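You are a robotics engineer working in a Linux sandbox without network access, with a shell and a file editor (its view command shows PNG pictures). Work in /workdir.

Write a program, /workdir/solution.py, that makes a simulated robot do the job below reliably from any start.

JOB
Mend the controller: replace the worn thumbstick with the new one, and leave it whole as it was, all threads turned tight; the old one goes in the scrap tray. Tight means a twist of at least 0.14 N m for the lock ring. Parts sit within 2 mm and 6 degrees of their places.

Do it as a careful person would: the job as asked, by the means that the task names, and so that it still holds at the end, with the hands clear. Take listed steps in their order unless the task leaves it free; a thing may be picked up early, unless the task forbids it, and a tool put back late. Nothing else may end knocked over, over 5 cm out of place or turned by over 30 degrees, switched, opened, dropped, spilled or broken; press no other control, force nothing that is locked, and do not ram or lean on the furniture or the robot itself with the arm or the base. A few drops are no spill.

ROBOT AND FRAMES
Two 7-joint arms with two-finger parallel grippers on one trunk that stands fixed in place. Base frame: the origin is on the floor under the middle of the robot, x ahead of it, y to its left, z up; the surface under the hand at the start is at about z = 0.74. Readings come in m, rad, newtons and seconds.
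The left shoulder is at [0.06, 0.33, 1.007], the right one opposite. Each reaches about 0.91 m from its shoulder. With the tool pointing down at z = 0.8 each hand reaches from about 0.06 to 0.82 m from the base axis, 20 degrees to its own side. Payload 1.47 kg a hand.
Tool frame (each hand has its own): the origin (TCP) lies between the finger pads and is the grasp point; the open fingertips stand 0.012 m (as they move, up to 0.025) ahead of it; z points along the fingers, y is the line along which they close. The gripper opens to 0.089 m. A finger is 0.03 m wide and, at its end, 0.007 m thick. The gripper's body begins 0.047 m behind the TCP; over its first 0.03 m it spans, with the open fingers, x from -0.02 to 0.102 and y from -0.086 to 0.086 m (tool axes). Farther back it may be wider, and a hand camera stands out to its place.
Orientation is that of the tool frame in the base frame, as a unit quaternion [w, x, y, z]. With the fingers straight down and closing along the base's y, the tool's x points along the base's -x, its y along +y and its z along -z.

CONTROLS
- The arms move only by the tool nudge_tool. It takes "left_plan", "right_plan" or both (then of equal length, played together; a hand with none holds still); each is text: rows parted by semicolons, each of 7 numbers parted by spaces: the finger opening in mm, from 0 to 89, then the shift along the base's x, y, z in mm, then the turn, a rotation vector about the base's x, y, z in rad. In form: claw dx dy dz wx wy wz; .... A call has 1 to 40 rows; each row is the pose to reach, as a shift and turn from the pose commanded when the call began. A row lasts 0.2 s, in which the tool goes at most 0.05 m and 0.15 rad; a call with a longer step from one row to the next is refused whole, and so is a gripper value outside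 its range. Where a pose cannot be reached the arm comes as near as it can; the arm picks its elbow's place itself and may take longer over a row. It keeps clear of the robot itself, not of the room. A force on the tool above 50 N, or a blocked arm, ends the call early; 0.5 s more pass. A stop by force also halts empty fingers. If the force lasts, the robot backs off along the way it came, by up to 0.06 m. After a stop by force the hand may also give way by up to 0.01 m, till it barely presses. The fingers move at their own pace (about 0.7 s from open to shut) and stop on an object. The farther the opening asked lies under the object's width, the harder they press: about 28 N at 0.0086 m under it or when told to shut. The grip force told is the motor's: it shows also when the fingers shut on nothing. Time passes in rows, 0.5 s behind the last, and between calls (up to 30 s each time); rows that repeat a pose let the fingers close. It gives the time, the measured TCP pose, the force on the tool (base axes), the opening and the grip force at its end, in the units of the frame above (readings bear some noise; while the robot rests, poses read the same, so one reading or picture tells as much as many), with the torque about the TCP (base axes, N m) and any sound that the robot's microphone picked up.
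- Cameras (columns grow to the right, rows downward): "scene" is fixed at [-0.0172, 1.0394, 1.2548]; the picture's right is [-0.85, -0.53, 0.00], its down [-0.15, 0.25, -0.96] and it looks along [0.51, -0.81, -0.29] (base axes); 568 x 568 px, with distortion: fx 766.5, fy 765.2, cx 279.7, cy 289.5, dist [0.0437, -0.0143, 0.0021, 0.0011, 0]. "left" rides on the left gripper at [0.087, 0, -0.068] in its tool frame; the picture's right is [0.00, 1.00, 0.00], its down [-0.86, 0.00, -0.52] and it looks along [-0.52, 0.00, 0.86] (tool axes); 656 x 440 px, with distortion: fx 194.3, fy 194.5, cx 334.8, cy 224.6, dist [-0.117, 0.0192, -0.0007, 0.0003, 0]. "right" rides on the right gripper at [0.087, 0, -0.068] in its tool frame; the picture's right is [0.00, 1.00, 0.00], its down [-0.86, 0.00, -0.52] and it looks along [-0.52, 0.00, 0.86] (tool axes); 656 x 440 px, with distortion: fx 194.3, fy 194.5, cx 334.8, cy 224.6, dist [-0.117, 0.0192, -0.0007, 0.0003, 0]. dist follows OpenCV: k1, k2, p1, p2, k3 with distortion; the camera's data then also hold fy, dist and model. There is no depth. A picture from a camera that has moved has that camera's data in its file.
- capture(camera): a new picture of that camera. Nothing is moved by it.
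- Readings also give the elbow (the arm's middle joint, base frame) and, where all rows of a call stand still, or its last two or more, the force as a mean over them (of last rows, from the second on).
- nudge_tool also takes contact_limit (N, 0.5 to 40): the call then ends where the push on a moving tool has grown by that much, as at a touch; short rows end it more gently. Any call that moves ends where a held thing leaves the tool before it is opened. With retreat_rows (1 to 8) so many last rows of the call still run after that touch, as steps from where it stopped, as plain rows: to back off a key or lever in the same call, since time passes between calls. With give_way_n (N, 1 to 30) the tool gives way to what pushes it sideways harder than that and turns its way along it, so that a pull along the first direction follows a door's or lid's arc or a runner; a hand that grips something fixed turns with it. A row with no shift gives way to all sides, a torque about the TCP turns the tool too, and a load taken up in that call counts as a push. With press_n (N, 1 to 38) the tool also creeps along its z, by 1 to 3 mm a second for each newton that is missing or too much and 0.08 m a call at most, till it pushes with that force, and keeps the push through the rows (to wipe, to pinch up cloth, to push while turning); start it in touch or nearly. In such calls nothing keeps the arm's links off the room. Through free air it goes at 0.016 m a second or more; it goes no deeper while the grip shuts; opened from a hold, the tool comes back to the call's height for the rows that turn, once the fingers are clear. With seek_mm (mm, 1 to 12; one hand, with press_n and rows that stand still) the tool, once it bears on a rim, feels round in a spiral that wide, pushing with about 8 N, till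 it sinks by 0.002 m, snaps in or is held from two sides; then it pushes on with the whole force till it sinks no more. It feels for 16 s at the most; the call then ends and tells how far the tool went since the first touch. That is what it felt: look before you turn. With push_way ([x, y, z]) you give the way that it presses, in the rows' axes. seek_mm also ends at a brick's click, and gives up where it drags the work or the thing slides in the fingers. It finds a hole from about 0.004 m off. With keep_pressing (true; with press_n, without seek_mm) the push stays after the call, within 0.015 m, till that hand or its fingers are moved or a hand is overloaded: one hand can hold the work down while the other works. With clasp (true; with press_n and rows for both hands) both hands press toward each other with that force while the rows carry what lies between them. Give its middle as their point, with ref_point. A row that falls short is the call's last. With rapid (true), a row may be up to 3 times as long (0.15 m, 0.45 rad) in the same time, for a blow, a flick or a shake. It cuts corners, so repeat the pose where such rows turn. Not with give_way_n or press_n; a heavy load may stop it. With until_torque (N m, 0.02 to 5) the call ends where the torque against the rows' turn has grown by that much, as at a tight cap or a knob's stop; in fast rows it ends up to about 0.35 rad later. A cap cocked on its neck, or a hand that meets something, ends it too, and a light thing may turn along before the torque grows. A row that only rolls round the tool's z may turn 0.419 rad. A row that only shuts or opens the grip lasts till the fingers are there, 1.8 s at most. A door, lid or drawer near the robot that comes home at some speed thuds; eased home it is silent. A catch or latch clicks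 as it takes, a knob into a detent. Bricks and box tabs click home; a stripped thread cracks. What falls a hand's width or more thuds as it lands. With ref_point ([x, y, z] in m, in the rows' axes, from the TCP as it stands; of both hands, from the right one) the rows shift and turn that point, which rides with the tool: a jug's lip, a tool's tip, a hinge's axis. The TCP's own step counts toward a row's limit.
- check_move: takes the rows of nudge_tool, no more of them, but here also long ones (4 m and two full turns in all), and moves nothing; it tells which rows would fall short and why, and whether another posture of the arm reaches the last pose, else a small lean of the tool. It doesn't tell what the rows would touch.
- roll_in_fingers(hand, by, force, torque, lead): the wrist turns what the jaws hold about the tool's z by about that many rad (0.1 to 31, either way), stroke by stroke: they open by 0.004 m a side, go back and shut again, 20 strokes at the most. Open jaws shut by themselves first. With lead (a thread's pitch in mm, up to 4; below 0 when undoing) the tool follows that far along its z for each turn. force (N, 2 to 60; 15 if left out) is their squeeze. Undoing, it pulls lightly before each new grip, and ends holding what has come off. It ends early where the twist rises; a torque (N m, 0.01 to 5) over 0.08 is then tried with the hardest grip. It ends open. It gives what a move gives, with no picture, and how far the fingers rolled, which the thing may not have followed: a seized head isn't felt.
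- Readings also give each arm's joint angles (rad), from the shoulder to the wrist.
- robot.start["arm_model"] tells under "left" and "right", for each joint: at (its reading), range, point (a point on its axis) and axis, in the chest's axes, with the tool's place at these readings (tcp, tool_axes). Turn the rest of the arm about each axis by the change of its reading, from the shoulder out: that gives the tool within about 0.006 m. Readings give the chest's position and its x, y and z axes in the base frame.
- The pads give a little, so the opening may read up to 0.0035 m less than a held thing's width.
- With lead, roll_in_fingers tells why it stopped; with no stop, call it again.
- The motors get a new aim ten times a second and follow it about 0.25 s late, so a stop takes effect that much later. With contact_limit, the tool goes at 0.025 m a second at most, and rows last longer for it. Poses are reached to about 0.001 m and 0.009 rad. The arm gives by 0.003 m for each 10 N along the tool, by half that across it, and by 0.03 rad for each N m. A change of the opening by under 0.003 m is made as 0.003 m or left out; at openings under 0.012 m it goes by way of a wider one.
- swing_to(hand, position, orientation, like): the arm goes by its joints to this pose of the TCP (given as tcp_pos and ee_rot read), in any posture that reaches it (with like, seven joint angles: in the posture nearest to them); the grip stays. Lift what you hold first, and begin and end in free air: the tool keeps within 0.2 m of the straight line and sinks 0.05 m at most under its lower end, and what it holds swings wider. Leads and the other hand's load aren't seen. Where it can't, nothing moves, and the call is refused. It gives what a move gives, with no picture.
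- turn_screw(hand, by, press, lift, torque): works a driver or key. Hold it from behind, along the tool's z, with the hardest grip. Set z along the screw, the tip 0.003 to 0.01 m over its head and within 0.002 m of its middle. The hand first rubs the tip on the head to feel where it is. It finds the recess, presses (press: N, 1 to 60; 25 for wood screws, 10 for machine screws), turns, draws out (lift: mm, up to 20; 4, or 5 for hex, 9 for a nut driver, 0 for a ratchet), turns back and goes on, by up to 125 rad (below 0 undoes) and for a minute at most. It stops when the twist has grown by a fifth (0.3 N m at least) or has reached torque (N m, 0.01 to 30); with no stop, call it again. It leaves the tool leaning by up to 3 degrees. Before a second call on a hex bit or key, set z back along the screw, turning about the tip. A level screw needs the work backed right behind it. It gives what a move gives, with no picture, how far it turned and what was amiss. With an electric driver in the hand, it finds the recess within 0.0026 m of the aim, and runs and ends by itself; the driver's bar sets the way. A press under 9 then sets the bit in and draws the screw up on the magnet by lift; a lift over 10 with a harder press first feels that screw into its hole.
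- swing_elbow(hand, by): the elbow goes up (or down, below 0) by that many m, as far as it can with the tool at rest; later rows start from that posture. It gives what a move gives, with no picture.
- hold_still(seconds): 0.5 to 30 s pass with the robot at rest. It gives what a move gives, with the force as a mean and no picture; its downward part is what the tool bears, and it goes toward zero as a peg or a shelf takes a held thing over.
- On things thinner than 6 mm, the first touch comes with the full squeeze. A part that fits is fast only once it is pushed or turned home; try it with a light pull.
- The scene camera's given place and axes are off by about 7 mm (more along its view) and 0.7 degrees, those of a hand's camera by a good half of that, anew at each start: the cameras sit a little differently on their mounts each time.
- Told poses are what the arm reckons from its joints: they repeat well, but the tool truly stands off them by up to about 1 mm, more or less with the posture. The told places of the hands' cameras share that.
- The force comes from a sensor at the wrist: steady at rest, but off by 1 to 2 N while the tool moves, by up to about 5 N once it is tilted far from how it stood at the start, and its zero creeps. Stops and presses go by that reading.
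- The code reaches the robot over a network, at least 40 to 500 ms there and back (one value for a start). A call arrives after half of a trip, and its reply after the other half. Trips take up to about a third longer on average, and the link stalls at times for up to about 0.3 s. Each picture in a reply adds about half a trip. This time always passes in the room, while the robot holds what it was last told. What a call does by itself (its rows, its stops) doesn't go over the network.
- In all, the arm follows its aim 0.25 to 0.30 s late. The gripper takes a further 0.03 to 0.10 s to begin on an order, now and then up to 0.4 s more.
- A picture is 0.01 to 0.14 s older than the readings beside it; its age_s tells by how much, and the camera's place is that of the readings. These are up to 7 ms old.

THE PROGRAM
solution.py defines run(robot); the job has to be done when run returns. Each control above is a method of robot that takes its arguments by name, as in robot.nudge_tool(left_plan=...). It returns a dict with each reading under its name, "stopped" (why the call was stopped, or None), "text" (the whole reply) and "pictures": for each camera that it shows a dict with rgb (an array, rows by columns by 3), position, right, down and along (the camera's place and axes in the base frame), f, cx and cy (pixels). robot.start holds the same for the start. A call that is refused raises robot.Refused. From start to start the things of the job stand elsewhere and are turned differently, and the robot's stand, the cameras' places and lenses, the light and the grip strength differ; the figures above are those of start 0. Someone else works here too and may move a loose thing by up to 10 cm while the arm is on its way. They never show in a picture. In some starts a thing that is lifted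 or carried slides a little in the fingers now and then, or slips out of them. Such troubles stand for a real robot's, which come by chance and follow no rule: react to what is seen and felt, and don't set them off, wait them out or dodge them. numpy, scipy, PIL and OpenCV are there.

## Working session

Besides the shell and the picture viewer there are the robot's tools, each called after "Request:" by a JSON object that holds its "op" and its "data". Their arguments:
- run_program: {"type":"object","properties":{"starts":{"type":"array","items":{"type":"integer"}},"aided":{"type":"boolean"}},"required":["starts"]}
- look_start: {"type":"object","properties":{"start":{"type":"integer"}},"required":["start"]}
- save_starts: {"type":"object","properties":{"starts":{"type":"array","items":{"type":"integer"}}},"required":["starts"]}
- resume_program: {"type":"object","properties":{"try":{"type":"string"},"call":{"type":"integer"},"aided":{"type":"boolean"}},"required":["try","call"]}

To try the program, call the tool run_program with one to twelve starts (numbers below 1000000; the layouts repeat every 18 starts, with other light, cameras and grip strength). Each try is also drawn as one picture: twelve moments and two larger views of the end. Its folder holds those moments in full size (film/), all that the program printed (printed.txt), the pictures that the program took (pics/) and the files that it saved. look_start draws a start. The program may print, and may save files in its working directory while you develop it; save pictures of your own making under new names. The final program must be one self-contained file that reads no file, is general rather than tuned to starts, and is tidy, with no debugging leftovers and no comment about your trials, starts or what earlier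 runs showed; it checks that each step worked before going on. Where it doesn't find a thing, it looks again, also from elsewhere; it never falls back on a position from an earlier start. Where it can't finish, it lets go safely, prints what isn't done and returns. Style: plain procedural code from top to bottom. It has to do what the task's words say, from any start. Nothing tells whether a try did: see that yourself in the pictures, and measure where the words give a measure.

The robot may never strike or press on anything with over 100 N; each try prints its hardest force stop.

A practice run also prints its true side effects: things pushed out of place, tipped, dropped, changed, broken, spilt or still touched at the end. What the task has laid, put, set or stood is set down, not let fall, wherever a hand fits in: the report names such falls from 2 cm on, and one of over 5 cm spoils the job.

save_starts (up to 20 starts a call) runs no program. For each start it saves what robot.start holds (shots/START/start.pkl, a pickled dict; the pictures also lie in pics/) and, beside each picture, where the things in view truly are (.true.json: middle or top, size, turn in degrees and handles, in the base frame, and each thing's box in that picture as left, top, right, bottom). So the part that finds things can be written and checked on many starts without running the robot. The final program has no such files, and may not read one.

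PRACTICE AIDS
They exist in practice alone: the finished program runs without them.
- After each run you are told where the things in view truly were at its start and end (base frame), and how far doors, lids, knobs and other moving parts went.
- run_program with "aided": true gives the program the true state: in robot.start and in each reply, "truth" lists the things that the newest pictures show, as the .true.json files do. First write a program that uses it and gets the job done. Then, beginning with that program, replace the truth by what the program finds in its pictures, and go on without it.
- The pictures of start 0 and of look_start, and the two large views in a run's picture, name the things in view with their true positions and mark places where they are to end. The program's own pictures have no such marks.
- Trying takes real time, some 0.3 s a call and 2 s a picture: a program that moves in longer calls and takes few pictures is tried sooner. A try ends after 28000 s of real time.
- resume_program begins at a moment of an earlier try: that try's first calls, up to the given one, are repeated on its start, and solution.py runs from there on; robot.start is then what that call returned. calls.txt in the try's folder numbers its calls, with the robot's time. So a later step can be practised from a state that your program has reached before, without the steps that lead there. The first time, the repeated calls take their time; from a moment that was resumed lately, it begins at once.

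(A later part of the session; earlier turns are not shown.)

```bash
    """Takes all that is neither bare table nor a known thing as a steep slope, such as the leaflet is."""
    greenest = np.fmax.reduce([from_above(view, cv2.blur(tint(view['image'], GREEN), (3, 3)), 0) for view in views])
    known = cv2.dilate((heights() > 0).astype(np.uint8), disc(0.015)) > 0
    unknown = cv2.morphologyEx((~(greenest > 0.07) & ~known).astype(np.uint8), cv2.MORPH_OPEN, disc(0.02))
    state['surroundings'] = np.minimum(2 * CELL * cv2.distanceTransform(unknown, cv2.DIST_L2, 5), 0.3)


def find_controller(views):
    """The blue patch that looks like the controller, at one place, in two views at least."""
    sightings = []
    for view in views:
        for points in patches(from_above(view, tint(view['image'], BLUE), 6 * MM) > 0.22, 0.002)[:4]:
            middle = (points.min(0) + points.max(0)) / 2 + [0, 0, state['table']]
            long_axis = np.linalg.svd(points - points.mean(0), full_matrices=False)[2][0]
            yaws = np.arctan2(long_axis[1], long_axis[0]) + np.add.outer([0, np.pi], np.arange(-0.24, 0.25, 0.06)).ravel()
            _, pose = max((best_shift(view, CONTROLLER, frame(middle, (0, 0, yaw)) @ frame((0.037, 0, 0)),
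                                      square(0.021, 0.0015)) for yaw in yaws), key=lambda scored: scored[0])
            pose, quality, _ = fit([view], CONTROLLER, pose, (0.01, 0.01, 0, 0, 0, 0.05))
            if quality > 0.4:
                sightings.append((quality, pose))
    for _, pose in sorted(sightings, key=lambda scored: -scored[0]):
        if sum(np.linalg.norm(pose[:3, 3] - other[:3, 3]) < 0.02 for _, other in sightings) >= 2:
            return pose
    return None


def find_tray(view):
    """The pose of the red patch that has the tray's size, if the view shows it whole."""
    for points in patches(from_above(view, tint(view['image'], RED), 0.024) > 0.45, 0.004):
        (x, y), sides, degrees = cv2.minAreaRect((points[:, :2] / MM).astype(np.float32))
        if 100 < max(sides) < 130 and 76 < min(sides) < 105:
            return frame((x * MM, y * MM, state['table']), (0, 0, np.radians(degrees + 90 * (sides[0] < sides[1]))))
    return None


def unexplained(view, name):
    """A map of the sharp edges in a view that belong to none of the other known things."""
    edges = np.linalg.norm(edge_field(view), axis=2)
    for corners in solids(name):
        edges[cv2.dilate(filled(edges.shape, pixels(view, corners)), np.ones((7, 7))) > 0] = 0
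    edges = np.nan_to_num(from_above(view, cv2.blur(np.maximum(edges - 0.3, 0), (3, 3)), 8 * MM))
    return edges * (cv2.dilate(state['surroundings'], disc(0.008)) == 0)


def attitudes(name):
    """The ways in which a part may rest on a level surface, with its middle over the origin."""
    sides = PARTS[name]['sides']
    return [frame(turn=(0, 0, yaw)) for yaw in (np.arange(0, 2 * np.pi / sides - 0.1, np.pi / 12) if sides else [0])]


def fit_resting(views, name, pose):
    """Fits a part that rests on something level: it may only shift and turn on that."""
    part = PARTS[name]
    return fit(views, part['shape'], pose, (0.01, 0.01, 0, 0, 0, 0.1 * bool(part['sides'])))[:2]


def spot_part(view, name):
    """The pose of a loose part in a view, or None."""
    model = PARTS[name]['shape']
    radius = np.linalg.norm(model['edges'][:, :2], axis=1).max()
    clutter = cv2.GaussianBlur(unexplained(view, name).astype(np.float32), (0, 0), 0.8 * radius / CELL)
    peaks = (clutter == cv2.dilate(clutter, disc(0.015))) & (clutter > 0.003)
    best_pose, best_quality = None, 0.4
    for middle in GRID[peaks][np.argsort(-clutter[peaks])[:5]] + [0, 0, state['table']]:
        scored = [best_shift(view, model, frame(middle) @ attitude, square(0.018, 0.0012)) for attitude in attitudes(name)]
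        for _, pose in sorted(scored, key=lambda item: -item[0])[:2]:
            pose, quality = fit_resting([view], name, pose)
            if quality > best_quality:
                best_pose, best_quality = pose, quality
    return best_pose


def locate(name):
    """Finds a loose part, looking first where it was last known; returns a close view of it."""
    last = [state['places'][name][:2, 3]] if name in state['places'] else []
    for position, height in [(place, 0.115) for place in last] + [(place, 0.2) for place in last + STATIONS]:
        view = look_down(position, height)
        pose = spot_part(view, name)
        if pose is not None and (height > 0.15 or np.linalg.norm(pose[:2, 3] - position) > 0.03):
            view = look_down(pose[:2, 3])
            pose = spot_part(view, name)
        if pose is not None:
            state['places'][name] = pose
            return view
    raise RuntimeError(f'the {name} was not found')


def free_spot(name, taken=()):
    """A bare place near the controller, well within reach, with room for the hand around it."""
    room = CELL * cv2.distanceTransform((heights(name) == 0).astype(np.uint8), cv2.DIST_L2, 5)
    for spot in taken:
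        room = np.minimum(room, np.linalg.norm((GRID - spot)[..., :2], axis=2))
    reach = np.linalg.norm((GRID - SHOULDER)[..., :2], axis=2)
    way = np.linalg.norm((GRID - state['controller'][:3, 3])[..., :2], axis=2)
    cost = way + 10 * np.maximum(0.085 - room, 0) + 10 * np.maximum(np.abs(reach - 0.5) - 0.1, 0) + (way < 0.14)
    return GRID.reshape(-1, 3)[np.argmin(cost)] + [0, 0, state['table']]


def spot_is_bare(view, name, spot):
    if state['held']:
        view = dict(view, field=edge_field(view) * (1 - cv2.dilate(filled(view['image'].shape[:2], pixels(
            view, apply(view['tool'] @ state['in_hand'], PARTS[name]['shape']['edges'][:, :3]))), np.ones((15, 15))))[..., None])
    near = np.linalg.norm((GRID - spot)[..., :2], axis=2) < 0.04
    return unexplained(view, name)[near].mean() < 0.006


# ---------------------------------------------------------------- getting to know the place

def survey():
    """Finds the controller and the tray roughly; returns the views that were taken."""
    views = []
    for station in STATIONS:
        views.append(look_down(station, 0.22))
        if len(views) >= 3:
            controller = find_controller(views)
            trays = [tray for tray in map(find_tray, views) if tray is not None]
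            if controller is not None and trays:
                state['controller'], state['tray'] = controller, trays[-1]
                return views
    raise RuntimeError('the controller or the scrap tray was not found')


def feel_table(spot):
    """Touches a bare place lightly with the fingertips, to learn the table's height."""
    set_fingers(0.02)
    start = hand_pose(spot + [0, 0, tip_ahead(0.02) + 0.02], heading(state['controller']))
    travel(start)
    if not lower(raised(start, -0.04), 3):
        raise RuntimeError('the table was not felt')
    state['table'] = state['controller'][2, 3] = state['tray'][2, 3] = tool()[2, 3] - tip_ahead(0.02)


def calibrate():
    """Looks at the controller from several sides, and works out both its pose and how the camera really sits."""
    rough = state['controller']
    rise()
    set_fingers(0.089)
    views, sightings = [], []
    for yaw, back, height in [(0, 60, 190), (1.6, 0, 120), (0, 0, 120), (0, 70, 120),
                              (-1.6, 70, 120), (-1.6, 0, 110), (-1.4, 30, 140)]:
        travel(rough @ frame(turn=(0, 0, yaw)) @ hand_pose((-back * MM, 0, height * MM), 0))
        view = look()
        _, pose = best_shift(view, CONTROLLER, rough, square(0.02, MM))
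        pose, quality, _ = fit([view], CONTROLLER, pose, (0.01, 0.01, 0.01, 0, 0, 0.05))
        if quality > 0.35:
            views.append(view)
            sightings.append(pixels(view, apply(pose, CONTROLLER['edges'][::20, :3])))
    if len(views) < 5:
        return False

    def misses(by):
        points = apply(nudged(rough, (by[0], by[1], 0), (0, 0, by[2])), CONTROLLER['edges'][::20, :3])
        return np.ravel([pixels(dict(view, camera=view['camera'] @ frame(by[3:6], by[6:])), points) - seen
                         for view, seen in zip(views, sightings)])

    by = least_squares(misses, np.zeros(9), loss='soft_l1', x_scale=MM).x
    first = frame(by[3:6], by[6:])
    pose, quality, second = fit([dict(view, camera=view['camera'] @ first) for view in views], CONTROLLER,
                                nudged(rough, (by[0], by[1], 0), (0, 0, by[2])), (0.01, 0.01, 0, 0, 0, 0.02),
                                camera_slack=(0.01,) * 3 + (0.02,) * 3, reaches=(2, 1.5, 1.2, 1.2))
    state['controller'] = pose
    state['camera_correction'] = state['camera_correction'] @ first @ second
    return quality > 0.45


E
cat > src/f_job.py <<'E'
# ---------------------------------------------------------------- handling the parts

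def seat_of(name):
    return state['controller'] @ frame(np.multiply(PARTS[name]['seat'], MM))


def grasp_pose(pose, grip, yaw, tilt=0.0):
    """The tool's pose for one of a part's grips, with the fingertips kept off what the part rests on."""
    width, height, forward = np.multiply(grip, MM)
    grasp = hand_pose(apply(pose, (0, 0, height)), yaw, tilt) @ frame((forward, 0, 4 * MM - tip_ahead(width)))
    lowest = apply(grasp, [(x, 0, tip_ahead(width)) for x in (-0.015, 0.015)])[:, 2].min()
    return raised(grasp, max(pose[2, 3] + MM - lowest, 0))


def hand_points(opening):
    """Points over the leading faces of the open hand and its camera."""
    boxes = np.vstack([hand_boxes(opening), MM * np.array([20, 105, -22, 22, -110, -47])])
    boxes[[0, 3], 5] = tip_ahead(opening - 0.012)
    return np.vstack([np.stack(np.meshgrid(np.linspace(x0, x1, int((x1 - x0) / 0.005) + 2),
                                           np.linspace(y0, y1, int((y1 - y0) / 0.005) + 2),
                                           [max(z0, z1 - 0.04), z1]), -1).reshape(-1, 3)
                      for x0, x1, y0, y1, z0, z1 in boxes])


def plan_grasp(name):
    """The reachable grasp that keeps clear of other things and, if it can be, also fits into the controller."""
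    part, pose = PARTS[name], state['places'][name]
    obstacles = cv2.dilate(heights(name), disc(0.005))
    wanted = heading(pose) if part['sides'] == 1 else heading(state['controller'])
    options = []
    for number, grip in enumerate(part['grips']):
        points = hand_points((grip[0] + 12) * MM)
        square_grip = part['sides'] == 4 and number == 0
        for yaw in heading(pose) + np.arange(4) * np.pi / 2 if square_grip else wanted + np.arange(24) * np.pi / 12:
            for tilt in [0] if square_grip else [0, 0.2, 0.4, 0.6, 0.8]:
                grasp = grasp_pose(pose, grip, yaw, tilt)
                if reachable(grasp) and reachable(raised(grasp, 0.08)):
                    spots = apply(grasp, points)
                    below = obstacles[cells(spots)]
                    room = np.min((spots[:, 2] - state['table'] - below)[below > 0], initial=1)
                    turn = abs(wrapped(yaw - wanted))
                    direct = number == 0 and tilt == 0 and (part['sides'] != 1 or turn < 1.7)
                    cost = (not direct) + tilt + 0.1 * turn + 200 * max(0.006 - room, 0) + 5 * (room < 0)
                    options.append((cost, grasp, grip, direct))
    if not options:
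        raise RuntimeError(f'the {name} is out of reach')
    return min(options, key=lambda option: option[0])[1:]


def turned_to(name, pose, yaw):
    """The look-alike of an upright part's pose whose heading is nearest to this one."""
    sides, turn = PARTS[name]['sides'], wrapped(yaw - heading(pose))
    return nudged(pose, turn=(0, 0, turn - wrapped(turn, 2 * np.pi / sides) if sides else turn))


def shut_on(name, pose, width):
    """Shuts the fingers on a part at this pose; tells whether they hold something of its width."""
    set_fingers(width - 0.012)
    if abs(finger_gap() - width) > 1.5 * MM:
        set_fingers(width + 0.012)
        return False
    state['held'] = name
    state['in_hand'] = np.linalg.inv(tool()) @ turned_to(name, pose, heading(tool()))
    state['in_hand'][1, 3] = 0
    return True


def let_go():
    name = state['held']
    if name:
        state['places'][name] = tool() @ state['in_hand']
        state['held'] = None
        set_fingers(finger_gap() + 0.012)


def still_there(view, name):
    pose, quality = fit_resting([view], name, state['places'][name])
    return quality > 0.3 and np.linalg.norm(pose[:3, 3] - state['places'][name][:3, 3]) < 1.5 * MM


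def pick_up(name):
    """Picks a loose part up; tells whether it is held the way that it goes into the controller."""
    for _ in range(8):
        far_view = locate(name)
        grasp, grip, direct = plan_grasp(name)
        hover = raised(grasp, (PARTS[name]['height'] - grip[1] + 14) * MM)
        set_fingers((grip[0] + 12) * MM)
        travel(hover)
        if not settle(hover):
            continue
        near_view = look()
        if not still_there(near_view, name):
            continue
        pose, _ = fit_resting([far_view, near_view], name, state['places'][name])
        grasp = nudged(grasp, difference(state['places'][name], pose)[0])
        state['places'][name] = pose
        if not lower(grasp) and settle(grasp) and still_there(look(), name) and shut_on(name, pose, grip[0] * MM):
            rise()
            if state['held']:
                return direct
    raise RuntimeError(f'the {name} could not be picked up')


def check_hold(view):
    """Measures how the held part lies in the fingers; tells whether that is about as it was picked."""
    part, picked = PARTS[state['held']], state['in_hand']
    view = dict(view, camera=np.linalg.inv(view['tool']) @ view['camera'], tool=np.eye(4))
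    spin = bool(part['sides'])
    pose, quality, _ = fit([view], part['shape'], picked, (MM, 0.3 * MM, MM, 0.005, 0.02, 0.03 * spin))
    middle = frame((0, 0, part['grips'][0][1] * MM))
    shifts = square(0.008, 0.0005)[:, [0, 2, 1]]
    _, slid = max((best_shift(view, part['shape'], nudged(picked @ middle, turn=(0, pitch, 0)) @ np.linalg.inv(middle),
                              shifts) for pitch in np.arange(-0.6, 0.61, 0.1)), key=lambda scored: scored[0])
    slid, slid_quality, _ = fit([view], part['shape'], slid, (3 * MM, 0.3 * MM, 3 * MM, 0.05, 0.1, 0.1 * spin))
    if slid_quality > max(quality + 0.12, 0.4):
        pose, quality = slid, slid_quality
    if quality > 0.4:
        state['in_hand'] = pose
    shift, turn = difference(picked, pose)
    return quality > 0.4 and np.linalg.norm(shift) < 3 * MM and np.linalg.norm(turn) < 0.08


def holding_at(spot, yaw, tilt):
    """The tool's pose that brings the held part's lowest point down to a spot."""
    pose = hand_pose((0, 0, 0), yaw, tilt)
    points = apply(pose @ state['in_hand'], PARTS[state['held']]['shape']['edges'][:, :3])
    return nudged(pose, spot - [*points[:, :2].mean(0), points[:, 2].min()])


def level_tilt():
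    """The tilt of the hand at which the held part stands upright."""
    return np.arctan2(state['in_hand'][0, 2], -state['in_hand'][2, 2])


def touch_down(goal):
    """Lowers the held part till it rests; tells whether it did so at about the expected height."""
    travel(raised(goal, 0.012))
    return state['held'] and lower(raised(goal, -0.012), 3) and state['held'] and tool()[2, 3] < goal[2, 3] + 0.006


def set_aside():
    """Stands the held part on a bare place of the table."""
    name, yaw, taken = state['held'], heading(state['controller']), []
    while state['held'] and len(taken) < 6:
        spot = free_spot(name, taken)
        taken.append(spot)
        travel(raised(holding_at(spot, yaw, level_tilt()), 0.085))
        if state['held']:
            view = look()
            check_hold(view)
            if spot_is_bare(view, name, spot) and touch_down(holding_at(spot, yaw, level_tilt())):
                let_go()
    rise()
    if state['held']:
        raise RuntimeError(f'no free place was found for the {name}')


def sits_at(name, pose):
    """Whether a picture shows the part within a millimetre or two of this pose in the controller."""
    part = PARTS[name]
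    travel(state['controller'] @ hand_pose((0.004, 0, 0.115), 0))
    found, quality, _ = fit([look()], part['shape'], pose,
                            (0.3 * MM, 0.3 * MM, 5 * MM, 0.02, 0.02, 0.03 * bool(part['sides'])))
    shift, turn = difference(pose, found)
    return quality > 0.28 and np.linalg.norm(shift) < 1.8 * MM and np.linalg.norm(turn) < 0.06


def reach_into_controller(name, pose):
    """Puts the open fingers round a part that sits in the controller."""
    grip = PARTS[name]['grips'][0]
    grasp = grasp_pose(pose, grip, heading(state['controller']))
    hover = raised(grasp, state['table'] + CONTROLLER_TOP + 0.028 - grasp[2, 3])
    rise()
    set_fingers((grip[0] + 12) * MM)
    travel(hover)
    settle(hover)
    return not lower(grasp) and settle(grasp)


def take_out(name):
    """Lifts a part that sits loosely in its seat out of the controller."""
    for _ in range(3):
        if reach_into_controller(name, seat_of(name)) and shut_on(name, seat_of(name), PARTS[name]['grips'][0][0] * MM):
            rise()
            if state['held'] or not sits_at(name, seat_of(name)):
                return
    raise RuntimeError(f'the {name} could not be taken out')


def insert():
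    """Brings the held part down into its seat and lets go; tells whether it went in."""
    name = state['held']
    part, seat = PARTS[name], seat_of(name)
    travel(above_everything(seat @ np.linalg.inv(state['in_hand'])))
    if not state['held'] or not check_hold(look()):
        return False
    goal = hand_pose((0, 0, 0), heading(seat @ np.linalg.inv(state['in_hand'])))
    goal = nudged(goal, seat[:3, 3] - apply(goal, state['in_hand'][:3, 3]))
    entry = raised(goal, part['entry'] * MM)
    settle(above_everything(goal))
    if not lower(entry):
        settle(entry)
    if state['held']:
        lower(raised(goal, -2 * MM), 5)
    if state['held'] and tool()[2, 3] > goal[2, 3] + 1.5 * MM:
        move(tool(), press_n=8, seek_mm=3)
    if state['held'] and tool()[2, 3] > goal[2, 3] + 3 * MM:
        rise()
        return False
    let_go()
    return sits_at(name, seat)


def put_in(name):
    """Puts a loose part into its seat in the controller."""
    for _ in range(7):
        if pick_up(name) and insert():
            del state['places'][name]
            return
        if state['held']:
            set_aside()
    raise RuntimeError(f'the {name} could not be seated')


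def scrap(name):
    """Lays a part in the scrap tray."""
    for _ in range(6):
        if not state['held']:
            pick_up(name)
        spot = state['tray'][:3, 3] + [0, 0, TRAY_FLOOR]
        yaw = bearing(spot)
        spot -= [0.008 * np.cos(yaw), 0.008 * np.sin(yaw), 0]
        goals = [holding_at(spot, yaw, tilt) for tilt in np.arange(0, 0.9, 0.05)]
        goal = next((goal for goal in goals if reachable(goal)), goals[-1])
        travel(raised(goal, 0.085))
        if not tray_still_there():
            continue
        if touch_down(goal):
            let_go()
            move(tool() @ frame((0, 0, -0.04)), step=0.01)
            del state['places'][name]
            return
    raise RuntimeError(f'the {name} could not be laid in the tray')


def tray_still_there():
    """Looks for the tray, from here and then from elsewhere, and notes where it stands now."""
    last = state['tray']
    tray = find_tray(look())
    for station in [last[:2, 3]] + STATIONS:
        if tray is None:
            tray = find_tray(look_down(station, 0.2))
    if tray is None:
        raise RuntimeError('the scrap tray was not found')
    state['tray'] = tray
    return np.linalg.norm(tray[:3, 3] - last[:3, 3]) < 0.01


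def unscrew_ring():
    name = 'lock ring'
    if reach_into_controller(name, raised(seat_of(name), -THREAD_LENGTH)):
        for _ in range(3):
            reply = act('roll_in_fingers', hand='left', by=-18, lead=-THREAD_PITCH_MM, force=20)
            if 'come off' in (reply['stopped'] or ''):
                width = PARTS[name]['grips'][0][0] * MM
                if shut_on(name, tool() @ frame((0, 0, tip_ahead(width) + 2 * MM), (np.pi, 0, 0)), width):
                    rise()
                    return
    raise RuntimeError('the lock ring did not come off')


def ring_twist():
    """Grips the ring and tries it further by a little; returns the twist that it withstood."""
    width = PARTS['lock ring']['grips'][0][0] * MM
    set_fingers(width - 0.012)
    twist, zero = 0, state['reading']['left_ft_torque'][2]
    for _ in range(25):
        move(nudged(tool(), turn=(0, 0, -0.012)))
        twist = max(twist, state['reading']['left_ft_torque'][2] - zero)
        if twist > 0.2:
            break
    set_fingers(width + 0.012)
    return twist


def tighten_ring():
    name = 'lock ring'
    if reach_into_controller(name, seat_of(name)):
        for _ in range(3):
            reply = act('roll_in_fingers', hand='left', by=18, lead=THREAD_PITCH_MM, force=20, torque=TIGHTENING_TORQUE)
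            state['opening'] = finger_gap()
            if reply['stopped']:
                twist = ring_twist()
                if twist > 0.18 and sits_at(name, raised(seat_of(name), -THREAD_LENGTH)):
                    print(f'The lock ring is tight: it withstood {twist:.2f} N m.')
                    return
                break
    raise RuntimeError('the lock ring could not be turned tight')


# ---------------------------------------------------------------- the job

def get_bearings():
    raise_right_arm()
    views = survey()
    map_surroundings(views)
    if not calibrate():
        raise RuntimeError('the controller could not be measured')
    for view in views:
        pose = spot_part(dict(view, camera=view['camera'] @ state['camera_correction']), 'new thumbstick')
        if pose is not None:
            state['places']['new thumbstick'] = pose
    locate('new thumbstick')


def run(robot):
    state.update(robot=robot, reading=robot.start, opening=0.089, held=None, in_hand=np.eye(4), places={},
                 table=0.74, camera_correction=np.eye(4), surroundings=np.zeros(GRID.shape[:2], np.float32))
    try:
        raise_right_arm()
        views = survey()
        map_surroundings(views)
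        for view in views:
            pose = spot_part(view, 'new thumbstick')
            if pose is not None:
                state['places']['new thumbstick'] = pose
        locate('new thumbstick')
        feel_table(free_spot(None))
        if not calibrate():
            raise RuntimeError('the controller could not be measured')

        unscrew_ring()
        set_aside()
        for name in 'face plate', 'dust collar':
            take_out(name)
            set_aside()
        take_out('worn thumbstick')
        scrap('worn thumbstick')
        for name in 'new thumbstick', 'dust collar', 'face plate', 'lock ring':
            put_in(name)
        tighten_ring()
        print('The controller is mended.')
    except (RuntimeError, robot.Refused) as problem:
        print(f'Not done: {problem}.')
        if state['held']:
            set_aside()
    rise()
    move(raised(tool(), 0.1))
E
sed -i 's/^from scipy.spatial.transform import Rotation/from scipy.optimize import least_squares\nfrom scipy.spatial.transform import Rotation/' src/a_geometry.py
cat > src/z_dev.py <<'E'


# ================= practice-only logging =================
import builtins as _b, pickle as _pk, time as _time, traceback as _tb
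_LOG = open('log.txt', 'w'); _D = {'n': 0, 'depth': 0, 'last': {}, 'rel': None, 'relname': None, 'views': [], 'notes': []}
np.set_printoptions(precision=2, suppress=True, linewidth=200)
def _log(*a): _b.print('  ' * _D['depth'] + ' '.join(map(str, a)), file=_LOG, flush=True)
def print(*a): _log('PRINT', *a); _b.print('#%d' % _D['n'], *a)
def _fmt(x):
    if isinstance(x, np.ndarray) and x.shape == (4, 4): return '<%s yaw %.1f up %.1f>' % (np.round(x[:3, 3] * 1000, 1), np.degrees(heading(x)), np.degrees(np.arccos(np.clip(x[2, 2], -1, 1))))
    if isinstance(x, dict): return 'view#%s' % x.get('n') if 'image' in x else '{}'
    if isinstance(x, (list, tuple)): return '(' + ', '.join(map(_fmt, x)) + ')'
    if isinstance(x, float): return '%.4g' % x
    if isinstance(x, np.ndarray): return str(np.round(x * 1000, 1)) if x.size < 7 else 'arr'
    return str(x)
def _watch(r):
    for t in r.get('truth') or []:
        if 'centre' not in t: continue
        n = t['name']; o = _D['last'].get(n); _D['last'][n] = t
        if n == state.get('held'):
            rel = apply(np.linalg.inv(tool()), t['centre']) * 1000
            if _D['relname'] == n and np.linalg.norm(rel - _D['rel']) > 2.5: _log('!!SLIDE #%d' % _D['n'], n, _D['rel'], rel, t['centre'], t['yaw'], t['tilt'], finger_gap())
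            _D['rel'], _D['relname'] = rel, n
        elif o and np.linalg.norm(np.subtract(o['centre'], t['centre'])) > 0.008 and _D['relname'] != n: _log('!!MOVED #%d' % _D['n'], n, o['centre'], o['yaw'], '->', t['centre'], t['yaw'], t['tilt'], 'tcp', state['reading']['left_tcp_pos'])
    if not state.get('held') and _D['relname']:
        t = _D['last'][_D['relname']]; _log('released', t['name'], t['centre'], t['yaw'], t['tilt']); _D['relname'] = None
_act = act
def act(control, **kw):
    r = _act(control, **kw); _D['n'] += 1
    if control != 'capture':
        extra = [k for k in r if k.startswith(('left hand', 'left joints', 'fingers', 'sound', 'seek', 'stroke'))] 
        _log('#%d t=%.1f %s' % (_D['n'], r['clock'], control[:5]), _fmt(tool()), 'F', r['left_wrist_force'], 'Tz', r['left_ft_torque'][2], 'gap', r['left_finger_gap'], r['left_grasp_force'], 'q7', r['left_joint angles'][6], (r['stopped'] or '')[:90].replace('(left hand): the force on the tool changed by as much as was asked; the', 'touch'), [(k, r[k]) for k in extra] or '', {k: v for k, v in kw.items() if k != 'left_plan'} if control == 'nudge_tool' and len(kw) > 1 else '')
        if 'seek_mm' in kw or 'until_torque' in kw: _log([l for l in r['text'].split('\n') if not l.startswith(('left_', 'right_', 'chest', 'clock'))])
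    _watch(r)
    return r
_look = look
def look():
    v = _look(); v['n'] = _D['n']
    _D['views'].append({'n': _D['n'], 'lens': {k: x for k, x in v['lens'].items() if k != 'rgb'}, 'camera': v['camera'], 'tool': v['tool'], 'gap': v['gap'], 'truth': dict(_D['last']),
        'state': _pk.loads(_pk.dumps({k: x for k, x in state.items() if k not in ('robot', 'reading', 'surroundings')}))})
    return v
def _wrap(name, truth=False):
    f = globals()[name]
    def g(*a, **k):
        _log('>', name, _fmt(a)); _D['depth'] += 1; t = _time.time()
        try: r = f(*a, **k)
        finally: _D['depth'] -= 1
        T = _D['last'].get(next((x for x in a if isinstance(x, str)), state.get('held')))
        _log('<', name, _fmt(r), '%.1fs' % (_time.time() - t), 'T %s %s %s' % (T['centre'], T['yaw'], T['tilt']) if T else '', _fmt(state['in_hand']) if name in ('check_hold', 'shut_on') else '')
        return r
    globals()[name] = g
for _n in _WRAP.split():
    if _n in globals(): _wrap(_n)
_fit = fit
def fit(views, model, pose, *a, **k):
    r = _fit(views, model, pose, *a, **k); d, w = difference(pose, r[0])
    _log('fit', _fmt(views), _fmt(r[0]), 'q=%.2f' % r[1], d * 1000, np.degrees(w), _fmt(r[2]) if 'camera_slack' in k else '')
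    return r
_run = run
def run(robot):
    try: _run(robot)
    except Exception: _log(_tb.format_exc()); _b.print(_tb.format_exc())
    _pk.dump({'views': _D['views'], 'surroundings': state['surroundings']}, open('views.pkl', 'wb'))
    for t in _D['last'].values(): _log('END', t['name'], t['centre'], t['yaw'], t['tilt'])
    _LOG.close()
E
cat > build.sh <<'E'
#!/bin/bash
# build.sh [dev [extra.py]]
cd /workdir
cat src/[a-f]_*.py > final.py
if [ "$1" = dev ]; then
  (cat final.py; [ -n "$2" ] && cat $2; echo "_WRAP='survey find_controller find_tray spot_part locate free_spot spot_is_bare feel_table calibrate plan_grasp shut_on still_there pick_up check_hold touch_down set_aside sits_at reach_into_controller take_out insert put_in scrap tray_still_there unscrew_ring ring_twist tighten_ring in_tray find_seated lies_in_tray'"; cat src/z_dev.py) > solution.py
else cp final.py solution.py; fi
python -c "import ast;ast.parse(open('solution.py').read())" && wc -l solution.py
E
chmod +x build.sh; ./build.sh dev
```

```text
{"ringR": 27.18, "ringRb": 27.77, "ringZb": 0.62, "ringZt": 10.54, "ringr": 21.9, "ringZi": 10.84, "ringrl": 24.25, "ringZl": 0.23, "ringF": 27.5, "plR": 20.88, "plZ": 16.58, "flR": 23.76, "flZ": -0.18, "hR": 7.9, "hX": 7.33, "bR": 3.71, "bX": -10.39, "bY": 8.06, "hZ": 16.67, "coR": 10.8, "coRb": 10.71, "coZb": -0.12, "coZt": 6.96, "cor": 7.27, "corb": 7.62, "coZi": 6.67, "coZib": 0.26, "coF": 10.84, "sA": 8.37, "sZ": 11.46, "tA": 4.99, "tZ0": 0.85, "tZ1": 8.69, "capR": 6.66, "capZ": 31.61, "capZb": 24.66, "capRb": 6.72, "capF": 6.71, "doR": 6.56, "doZ": 12.46, "doR2": 5.5, "doZ2": 15, "cX1": 39.9, "cX0": -114.85, "cY": 39.9, "cZ": 6.4, "tbX1": -27.75, "tbX0": -52.15, "tbY": 62.1, "tbZ": 2.75, "ringAt": 42, "plateAt": 49}1109 solution.py
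```

Request:
{"op": "run_program", "data": {"starts": [2], "aided": true}}

```text
start 2: the program ran to its end; ended at 619 s after 330 calls; force stops 0; side effects: none; picture: runs/011_start2/film.png
truly, at the start (base frame, m): new thumbstick middle [0.535, 0.025, 0.756], turned 61.0 degrees; face plate middle [0.625, 0.09, 0.798], turned -90.0 degrees; lock ring middle [0.625, 0.09, 0.788], turned -90.0 degrees; worn thumbstick middle [0.632, 0.09, 0.8], turned -90.0 degrees; scrap tray top [0.601, -0.104, 0.744], turned -43.0 degrees; scrap tray middle [0.601, -0.104, 0.753], turned -43.0 degrees
truly, at the end (base frame, m): new thumbstick middle [0.632, 0.09, 0.801], turned 90.0 degrees; face plate middle [0.625, 0.091, 0.798], turned -90.0 degrees; lock ring middle [0.625, 0.09, 0.788], turned -87.0 degrees; worn thumbstick middle [0.595, -0.097, 0.76], turned -129.0 degrees; scrap tray top [0.601, -0.104, 0.744], turned -43.0 degrees; scrap tray middle [0.601, -0.104, 0.753], turned -43.0 degrees; leaflet middle [0.869, -0.048, 0.873], turned -99.0 degrees
#329 The lock ring is tight: it withstood 0.23 N m.
#329 The controller is mended.
```

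```bash
cd /workdir; ls; cat build.sh; wc -l src/*; cat src/a_geometry.py src/b_parts.py
```

```text
G.json
G2.json
aided.py
build.sh
cal.pkl
dev.py
dev2.py
final.py
lib0.py
lib1.py
pics
runs
shots
solution.py
src
start0
t1.py
t10.py
t11.py
t2.py
t3.py
t4.py
t5.py
t6.py
t7.py
t8.py
t9.py
tmp
util.py
vis.py
#!/bin/bash
# build.sh [dev [extra.py]]
cd /workdir
cat src/[a-f]_*.py > final.py
if [ "$1" = dev ]; then
  (cat final.py; [ -n "$2" ] && cat $2; echo "_WRAP='survey find_controller find_tray spot_part locate free_spot spot_is_bare feel_table calibrate plan_grasp shut_on still_there pick_up check_hold touch_down set_aside sits_at reach_into_controller take_out insert put_in scrap tray_still_there unscrew_ring ring_twist tighten_ring in_tray find_seated lies_in_tray'"; cat src/z_dev.py) > solution.py
else cp final.py solution.py; fi
python -c "import ast;ast.parse(open('solution.py').read())" && wc -l solution.py
  105 src/a_geometry.py
   52 src/b_parts.py
  174 src/c_vision.py
  132 src/d_motion.py
  232 src/e_table.py
  348 src/f_job.py
   65 src/z_dev.py
 1108 total
"""Swaps the controller's worn thumbstick for the new one, with the left arm and its camera.

Things are found by laying edge models of them over the pictures. Poses are 4 x 4 matrices in the
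base frame. A part's origin lies under its middle, with z along its axis; the controller's origin
lies on the table under the middle of its head, with x pointing away from the handle.
"""
import cv2
import numpy as np
from scipy.optimize import least_squares
from scipy.spatial.transform import Rotation

MM = 0.001


# ---------------------------------------------------------------- poses

def frame(position=(0, 0, 0), turn=(0, 0, 0)):
    pose = np.eye(4)
    pose[:3, :3] = Rotation.from_rotvec(turn).as_matrix()
    pose[:3, 3] = position
    return pose


def apply(pose, points):
    return np.asarray(points) @ pose[:3, :3].T + pose[:3, 3]


def nudged(pose, shift=(0, 0, 0), turn=(0, 0, 0)):
    """The pose shifted along, and turned in place about, the axes that it is given in."""
    result = frame(pose[:3, 3] + shift, turn)
    result[:3, :3] = result[:3, :3] @ pose[:3, :3]
    return result


def difference(start, goal):
    """The shift and the turn that take one pose to another."""
    return goal[:3, 3] - start[:3, 3], Rotation.from_matrix(goal[:3, :3] @ start[:3, :3].T).as_rotvec()


def heading(pose):
    return np.arctan2(pose[1, 0], pose[0, 0])


def wrapped(angle, period=2 * np.pi):
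    return (angle + period / 2) % period - period / 2


# ---------------------------------------------------------------- shapes
# An edge point is a row of 12 numbers: its place, its direction, and the normals of the two faces
# that meet there. It shows where one of the faces looks at the camera and the other looks away.

def rim(radius, z, slopes=(0, 180), at=(0, 0), count=36):
    """A level circle between faces whose normals rise by these angles; by default a marking."""
    angle = (np.arange(count) + 0.5) * 2 * np.pi / count
    out = np.stack([np.cos(angle), np.sin(angle), 0 * angle], 1)
    normals = [out * np.cos(slope) + [0, 0, np.sin(slope)] for slope in np.radians(slopes)]
    return np.hstack([out * radius + [*at, z], np.cross([0, 0, 1], out), *normals])


def line(start, end, count, normal=(0, 0, 0), other=(0, 0, 0)):
    run = np.subtract(end, start)
    places = start + np.linspace(0.12, 0.88, count)[:, None] * run
    return np.hstack([places, np.tile([*run / np.linalg.norm(run), *normal, *other], (count, 1))])


def moved(edges, pose):
    directions = edges[:, 3:].reshape(-1, 3) @ pose[:3, :3].T
    return np.hstack([apply(pose, edges[:, :3]), directions.reshape(-1, 9)])


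def around(edges, count):
    return np.vstack([moved(edges, frame(turn=(0, 0, 2 * np.pi * k / count))) for k in range(count)])


def mirrored(edges):
    return np.vstack([edges, edges * np.tile([1, -1, 1], 4)])


def flank(radius, low, high):
    return around(line((radius, 0, low), (radius, 0, high), 3, (1, -0.132, 0), (1, 0.132, 0)), 24)


def wall(start, end, height, count):
    out = (end[1] - start[1], start[0] - end[0], 0)
    return np.vstack([line((*start, height), (*end, height), count, out, (0, 0, 1)),
                      line((*start, 0), (*end, 0), count, out, (0, 0, -1))])


def shape(edges, tubes=(), boxes=()):
    """Edges with the solids that hide them, given in mm.

    A tube is x, y, inner and outer radius, bottom and top; a box is its ranges in x, y and z.
    """
    edges = np.vstack(edges)
    edges[:, :3] *= MM
    return {'edges': edges, 'tubes': np.reshape(tubes, (-1, 6)) * MM, 'boxes': np.reshape(boxes, (-1, 6)) * MM}


def joined(*items):
    """One shape made of several, each given with its place."""
    return {'edges': np.vstack([moved(part['edges'], frame(at)) for part, at in items]),
            'tubes': np.vstack([part['tubes'] + [x, y, 0, 0, z, z] for part, (x, y, z) in items]),
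            'boxes': np.vstack([part['boxes'] + np.repeat(at, 2) for part, at in items])}


RING = shape([rim(27.8, 0.6, (-90, 0), count=48), rim(27.2, 10.5, (0, 90), count=48),
              rim(21.9, 10.85, count=48), rim(24.25, 0.25, (180, 270))],
             tubes=[[0, 0, 22.3, 26.5, 8.5, 10], [0, 0, 24.3, 26.5, 1, 9]])
PLATE = shape([rim(20.9, 16.6, (0, 90), count=48), rim(23.75, 0, (-90, 0), count=48),
               rim(7.9, 16.65, at=(7.3, 0), count=24), mirrored(rim(3.7, 16.65, at=(-10.4, 8.05), count=16))],
              tubes=[[0, 0, 0, 20.6, 1, 16.2], [0, 0, 0, 23, 0.6, 2]])
COLLAR = shape([rim(10.7, -0.1, (-90, 0)), rim(10.8, 6.95, (0, 90)), flank(10.85, 1, 7),
                rim(7.25, 6.65, (90, 180), count=24), rim(7.6, 0.25, (180, 270), count=24)],
               tubes=[[0, 0, 8, 10.3, 0.8, 6.3]])
PATCH = (1, 0, -0.35), (-1, 0, -0.35)
STICK_SIDE = np.vstack([line((8.4, -8.4, 11.45), (8.4, 8.4, 11.45), 8),
                        line((8.4, 8.4, 0), (8.4, 8.4, 11.45), 4, (1, 0, 0), (0, 1, 0)),
                        line((8.4, -5, 0.85), (8.4, 5, 0.85), 5, *PATCH),
                        line((8.4, -5, 8.7), (8.4, 5, 8.7), 5, *PATCH),
                        mirrored(line((8.4, 5, 0.85), (8.4, 5, 8.7), 3, *PATCH))])
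STICK = shape([around(STICK_SIDE, 4), rim(6.55, 12.45, (-15, 15), count=20), rim(5.7, 15.75, (15, 45), count=20),
               rim(3.3, 18.15, (45, 75), count=20), rim(6.7, 24.65, (-90, 0), count=28),
               rim(6.65, 31.6, (0, 90), count=28), flank(6.7, 24, 32)],
              tubes=[[0, 0, 0, 6.4, 25, 31.2], [0, 0, 0, 4.5, 11, 17]], boxes=[[-8.1, 8.1, -8.1, 8.1, 0.3, 11]])
CRADLE_HALF = np.vstack([wall((39.9, 0), (39.9, 39.9), 6.4, 8), wall((39.9, 39.9), (-24, 39.9), 6.4, 12),
                         wall((-27.75, 43), (-27.75, 62.1), 2.75, 4), wall((-27.75, 62.1), (-52.15, 62.1), 2.75, 5),
                         wall((-52.15, 62.1), (-52.15, 43), 2.75, 4), wall((-56, 39.9), (-114.85, 39.9), 6.4, 12),
                         wall((-114.85, 39.9), (-114.85, 18), 6.4, 4)])
CRADLE = shape([mirrored(CRADLE_HALF)],
               tubes=[[0, 0, 0, 16, 6, 25], [0, 0, 0, 26, 25, 45], [7, 0, 0, 7.5, 45, 77.5]],
               boxes=[[-114.5, 39.5, -39.5, 39.5, 0.3, 6], [-52, -28, -62, 62, 0.3, 2.4],
                      [-118, -20, -19, 19, 10, 42], [-96, -62, -30, 30, 6, 36]])
CONTROLLER = joined((CRADLE, (0, 0, 0)), (dict(RING, edges=RING['edges'][:96]), (0, 0, 42 * MM)),
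                    (PLATE, (0, 0, 49 * MM)))
TRAY = shape([np.zeros((0, 12))], boxes=[[-55, 55, -42.5, 42.5, 0, 4], [-55, 55, -42.5, -39, 0, 26],
                                         [-55, 55, 39, 42.5, 0, 26], [-55, -51.5, -42.5, 42.5, 0, 26],
                                         [51.5, 55, -42.5, 42.5, 0, 26]])

# All in mm. seat: the part's place in the controller. entry: how far above it the part first meets its fit.
# grips: the width gripped, the height at which, and how far the fingers stand forward of the middle;
# the first is the one that fits into the controller. sides: how many turns of the part look alike (0: round).
THUMBSTICK = {'shape': STICK, 'height': 33, 'seat': (7, 0, 44), 'entry': 8, 'sides': 4,
              'grips': [(16.8, 9.3, 4), (13.8, 27.5, 0)]}
PARTS = {
    'lock ring': {'shape': RING, 'height': 12, 'seat': (0, 0, 46), 'entry': 14, 'sides': 0, 'grips': [(54.3, 5, 0)]},
    'face plate': {'shape': PLATE, 'height': 17, 'seat': (0, 0, 49), 'entry': 16, 'sides': 1, 'grips': [(41.9, 9.5, 0)]},
    'dust collar': {'shape': COLLAR, 'height': 8, 'seat': (7, 0, 55), 'entry': 24, 'sides': 0, 'grips': [(21.6, 5.3, 4)]},
    'worn thumbstick': THUMBSTICK,
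    'new thumbstick': THUMBSTICK,
}
THREAD_LENGTH = 4 * MM
THREAD_PITCH_MM = 2
TIGHTENING_TORQUE = 0.25
CONTROLLER_TOP = 77 * MM
TRAY_FLOOR = 4 * MM
```

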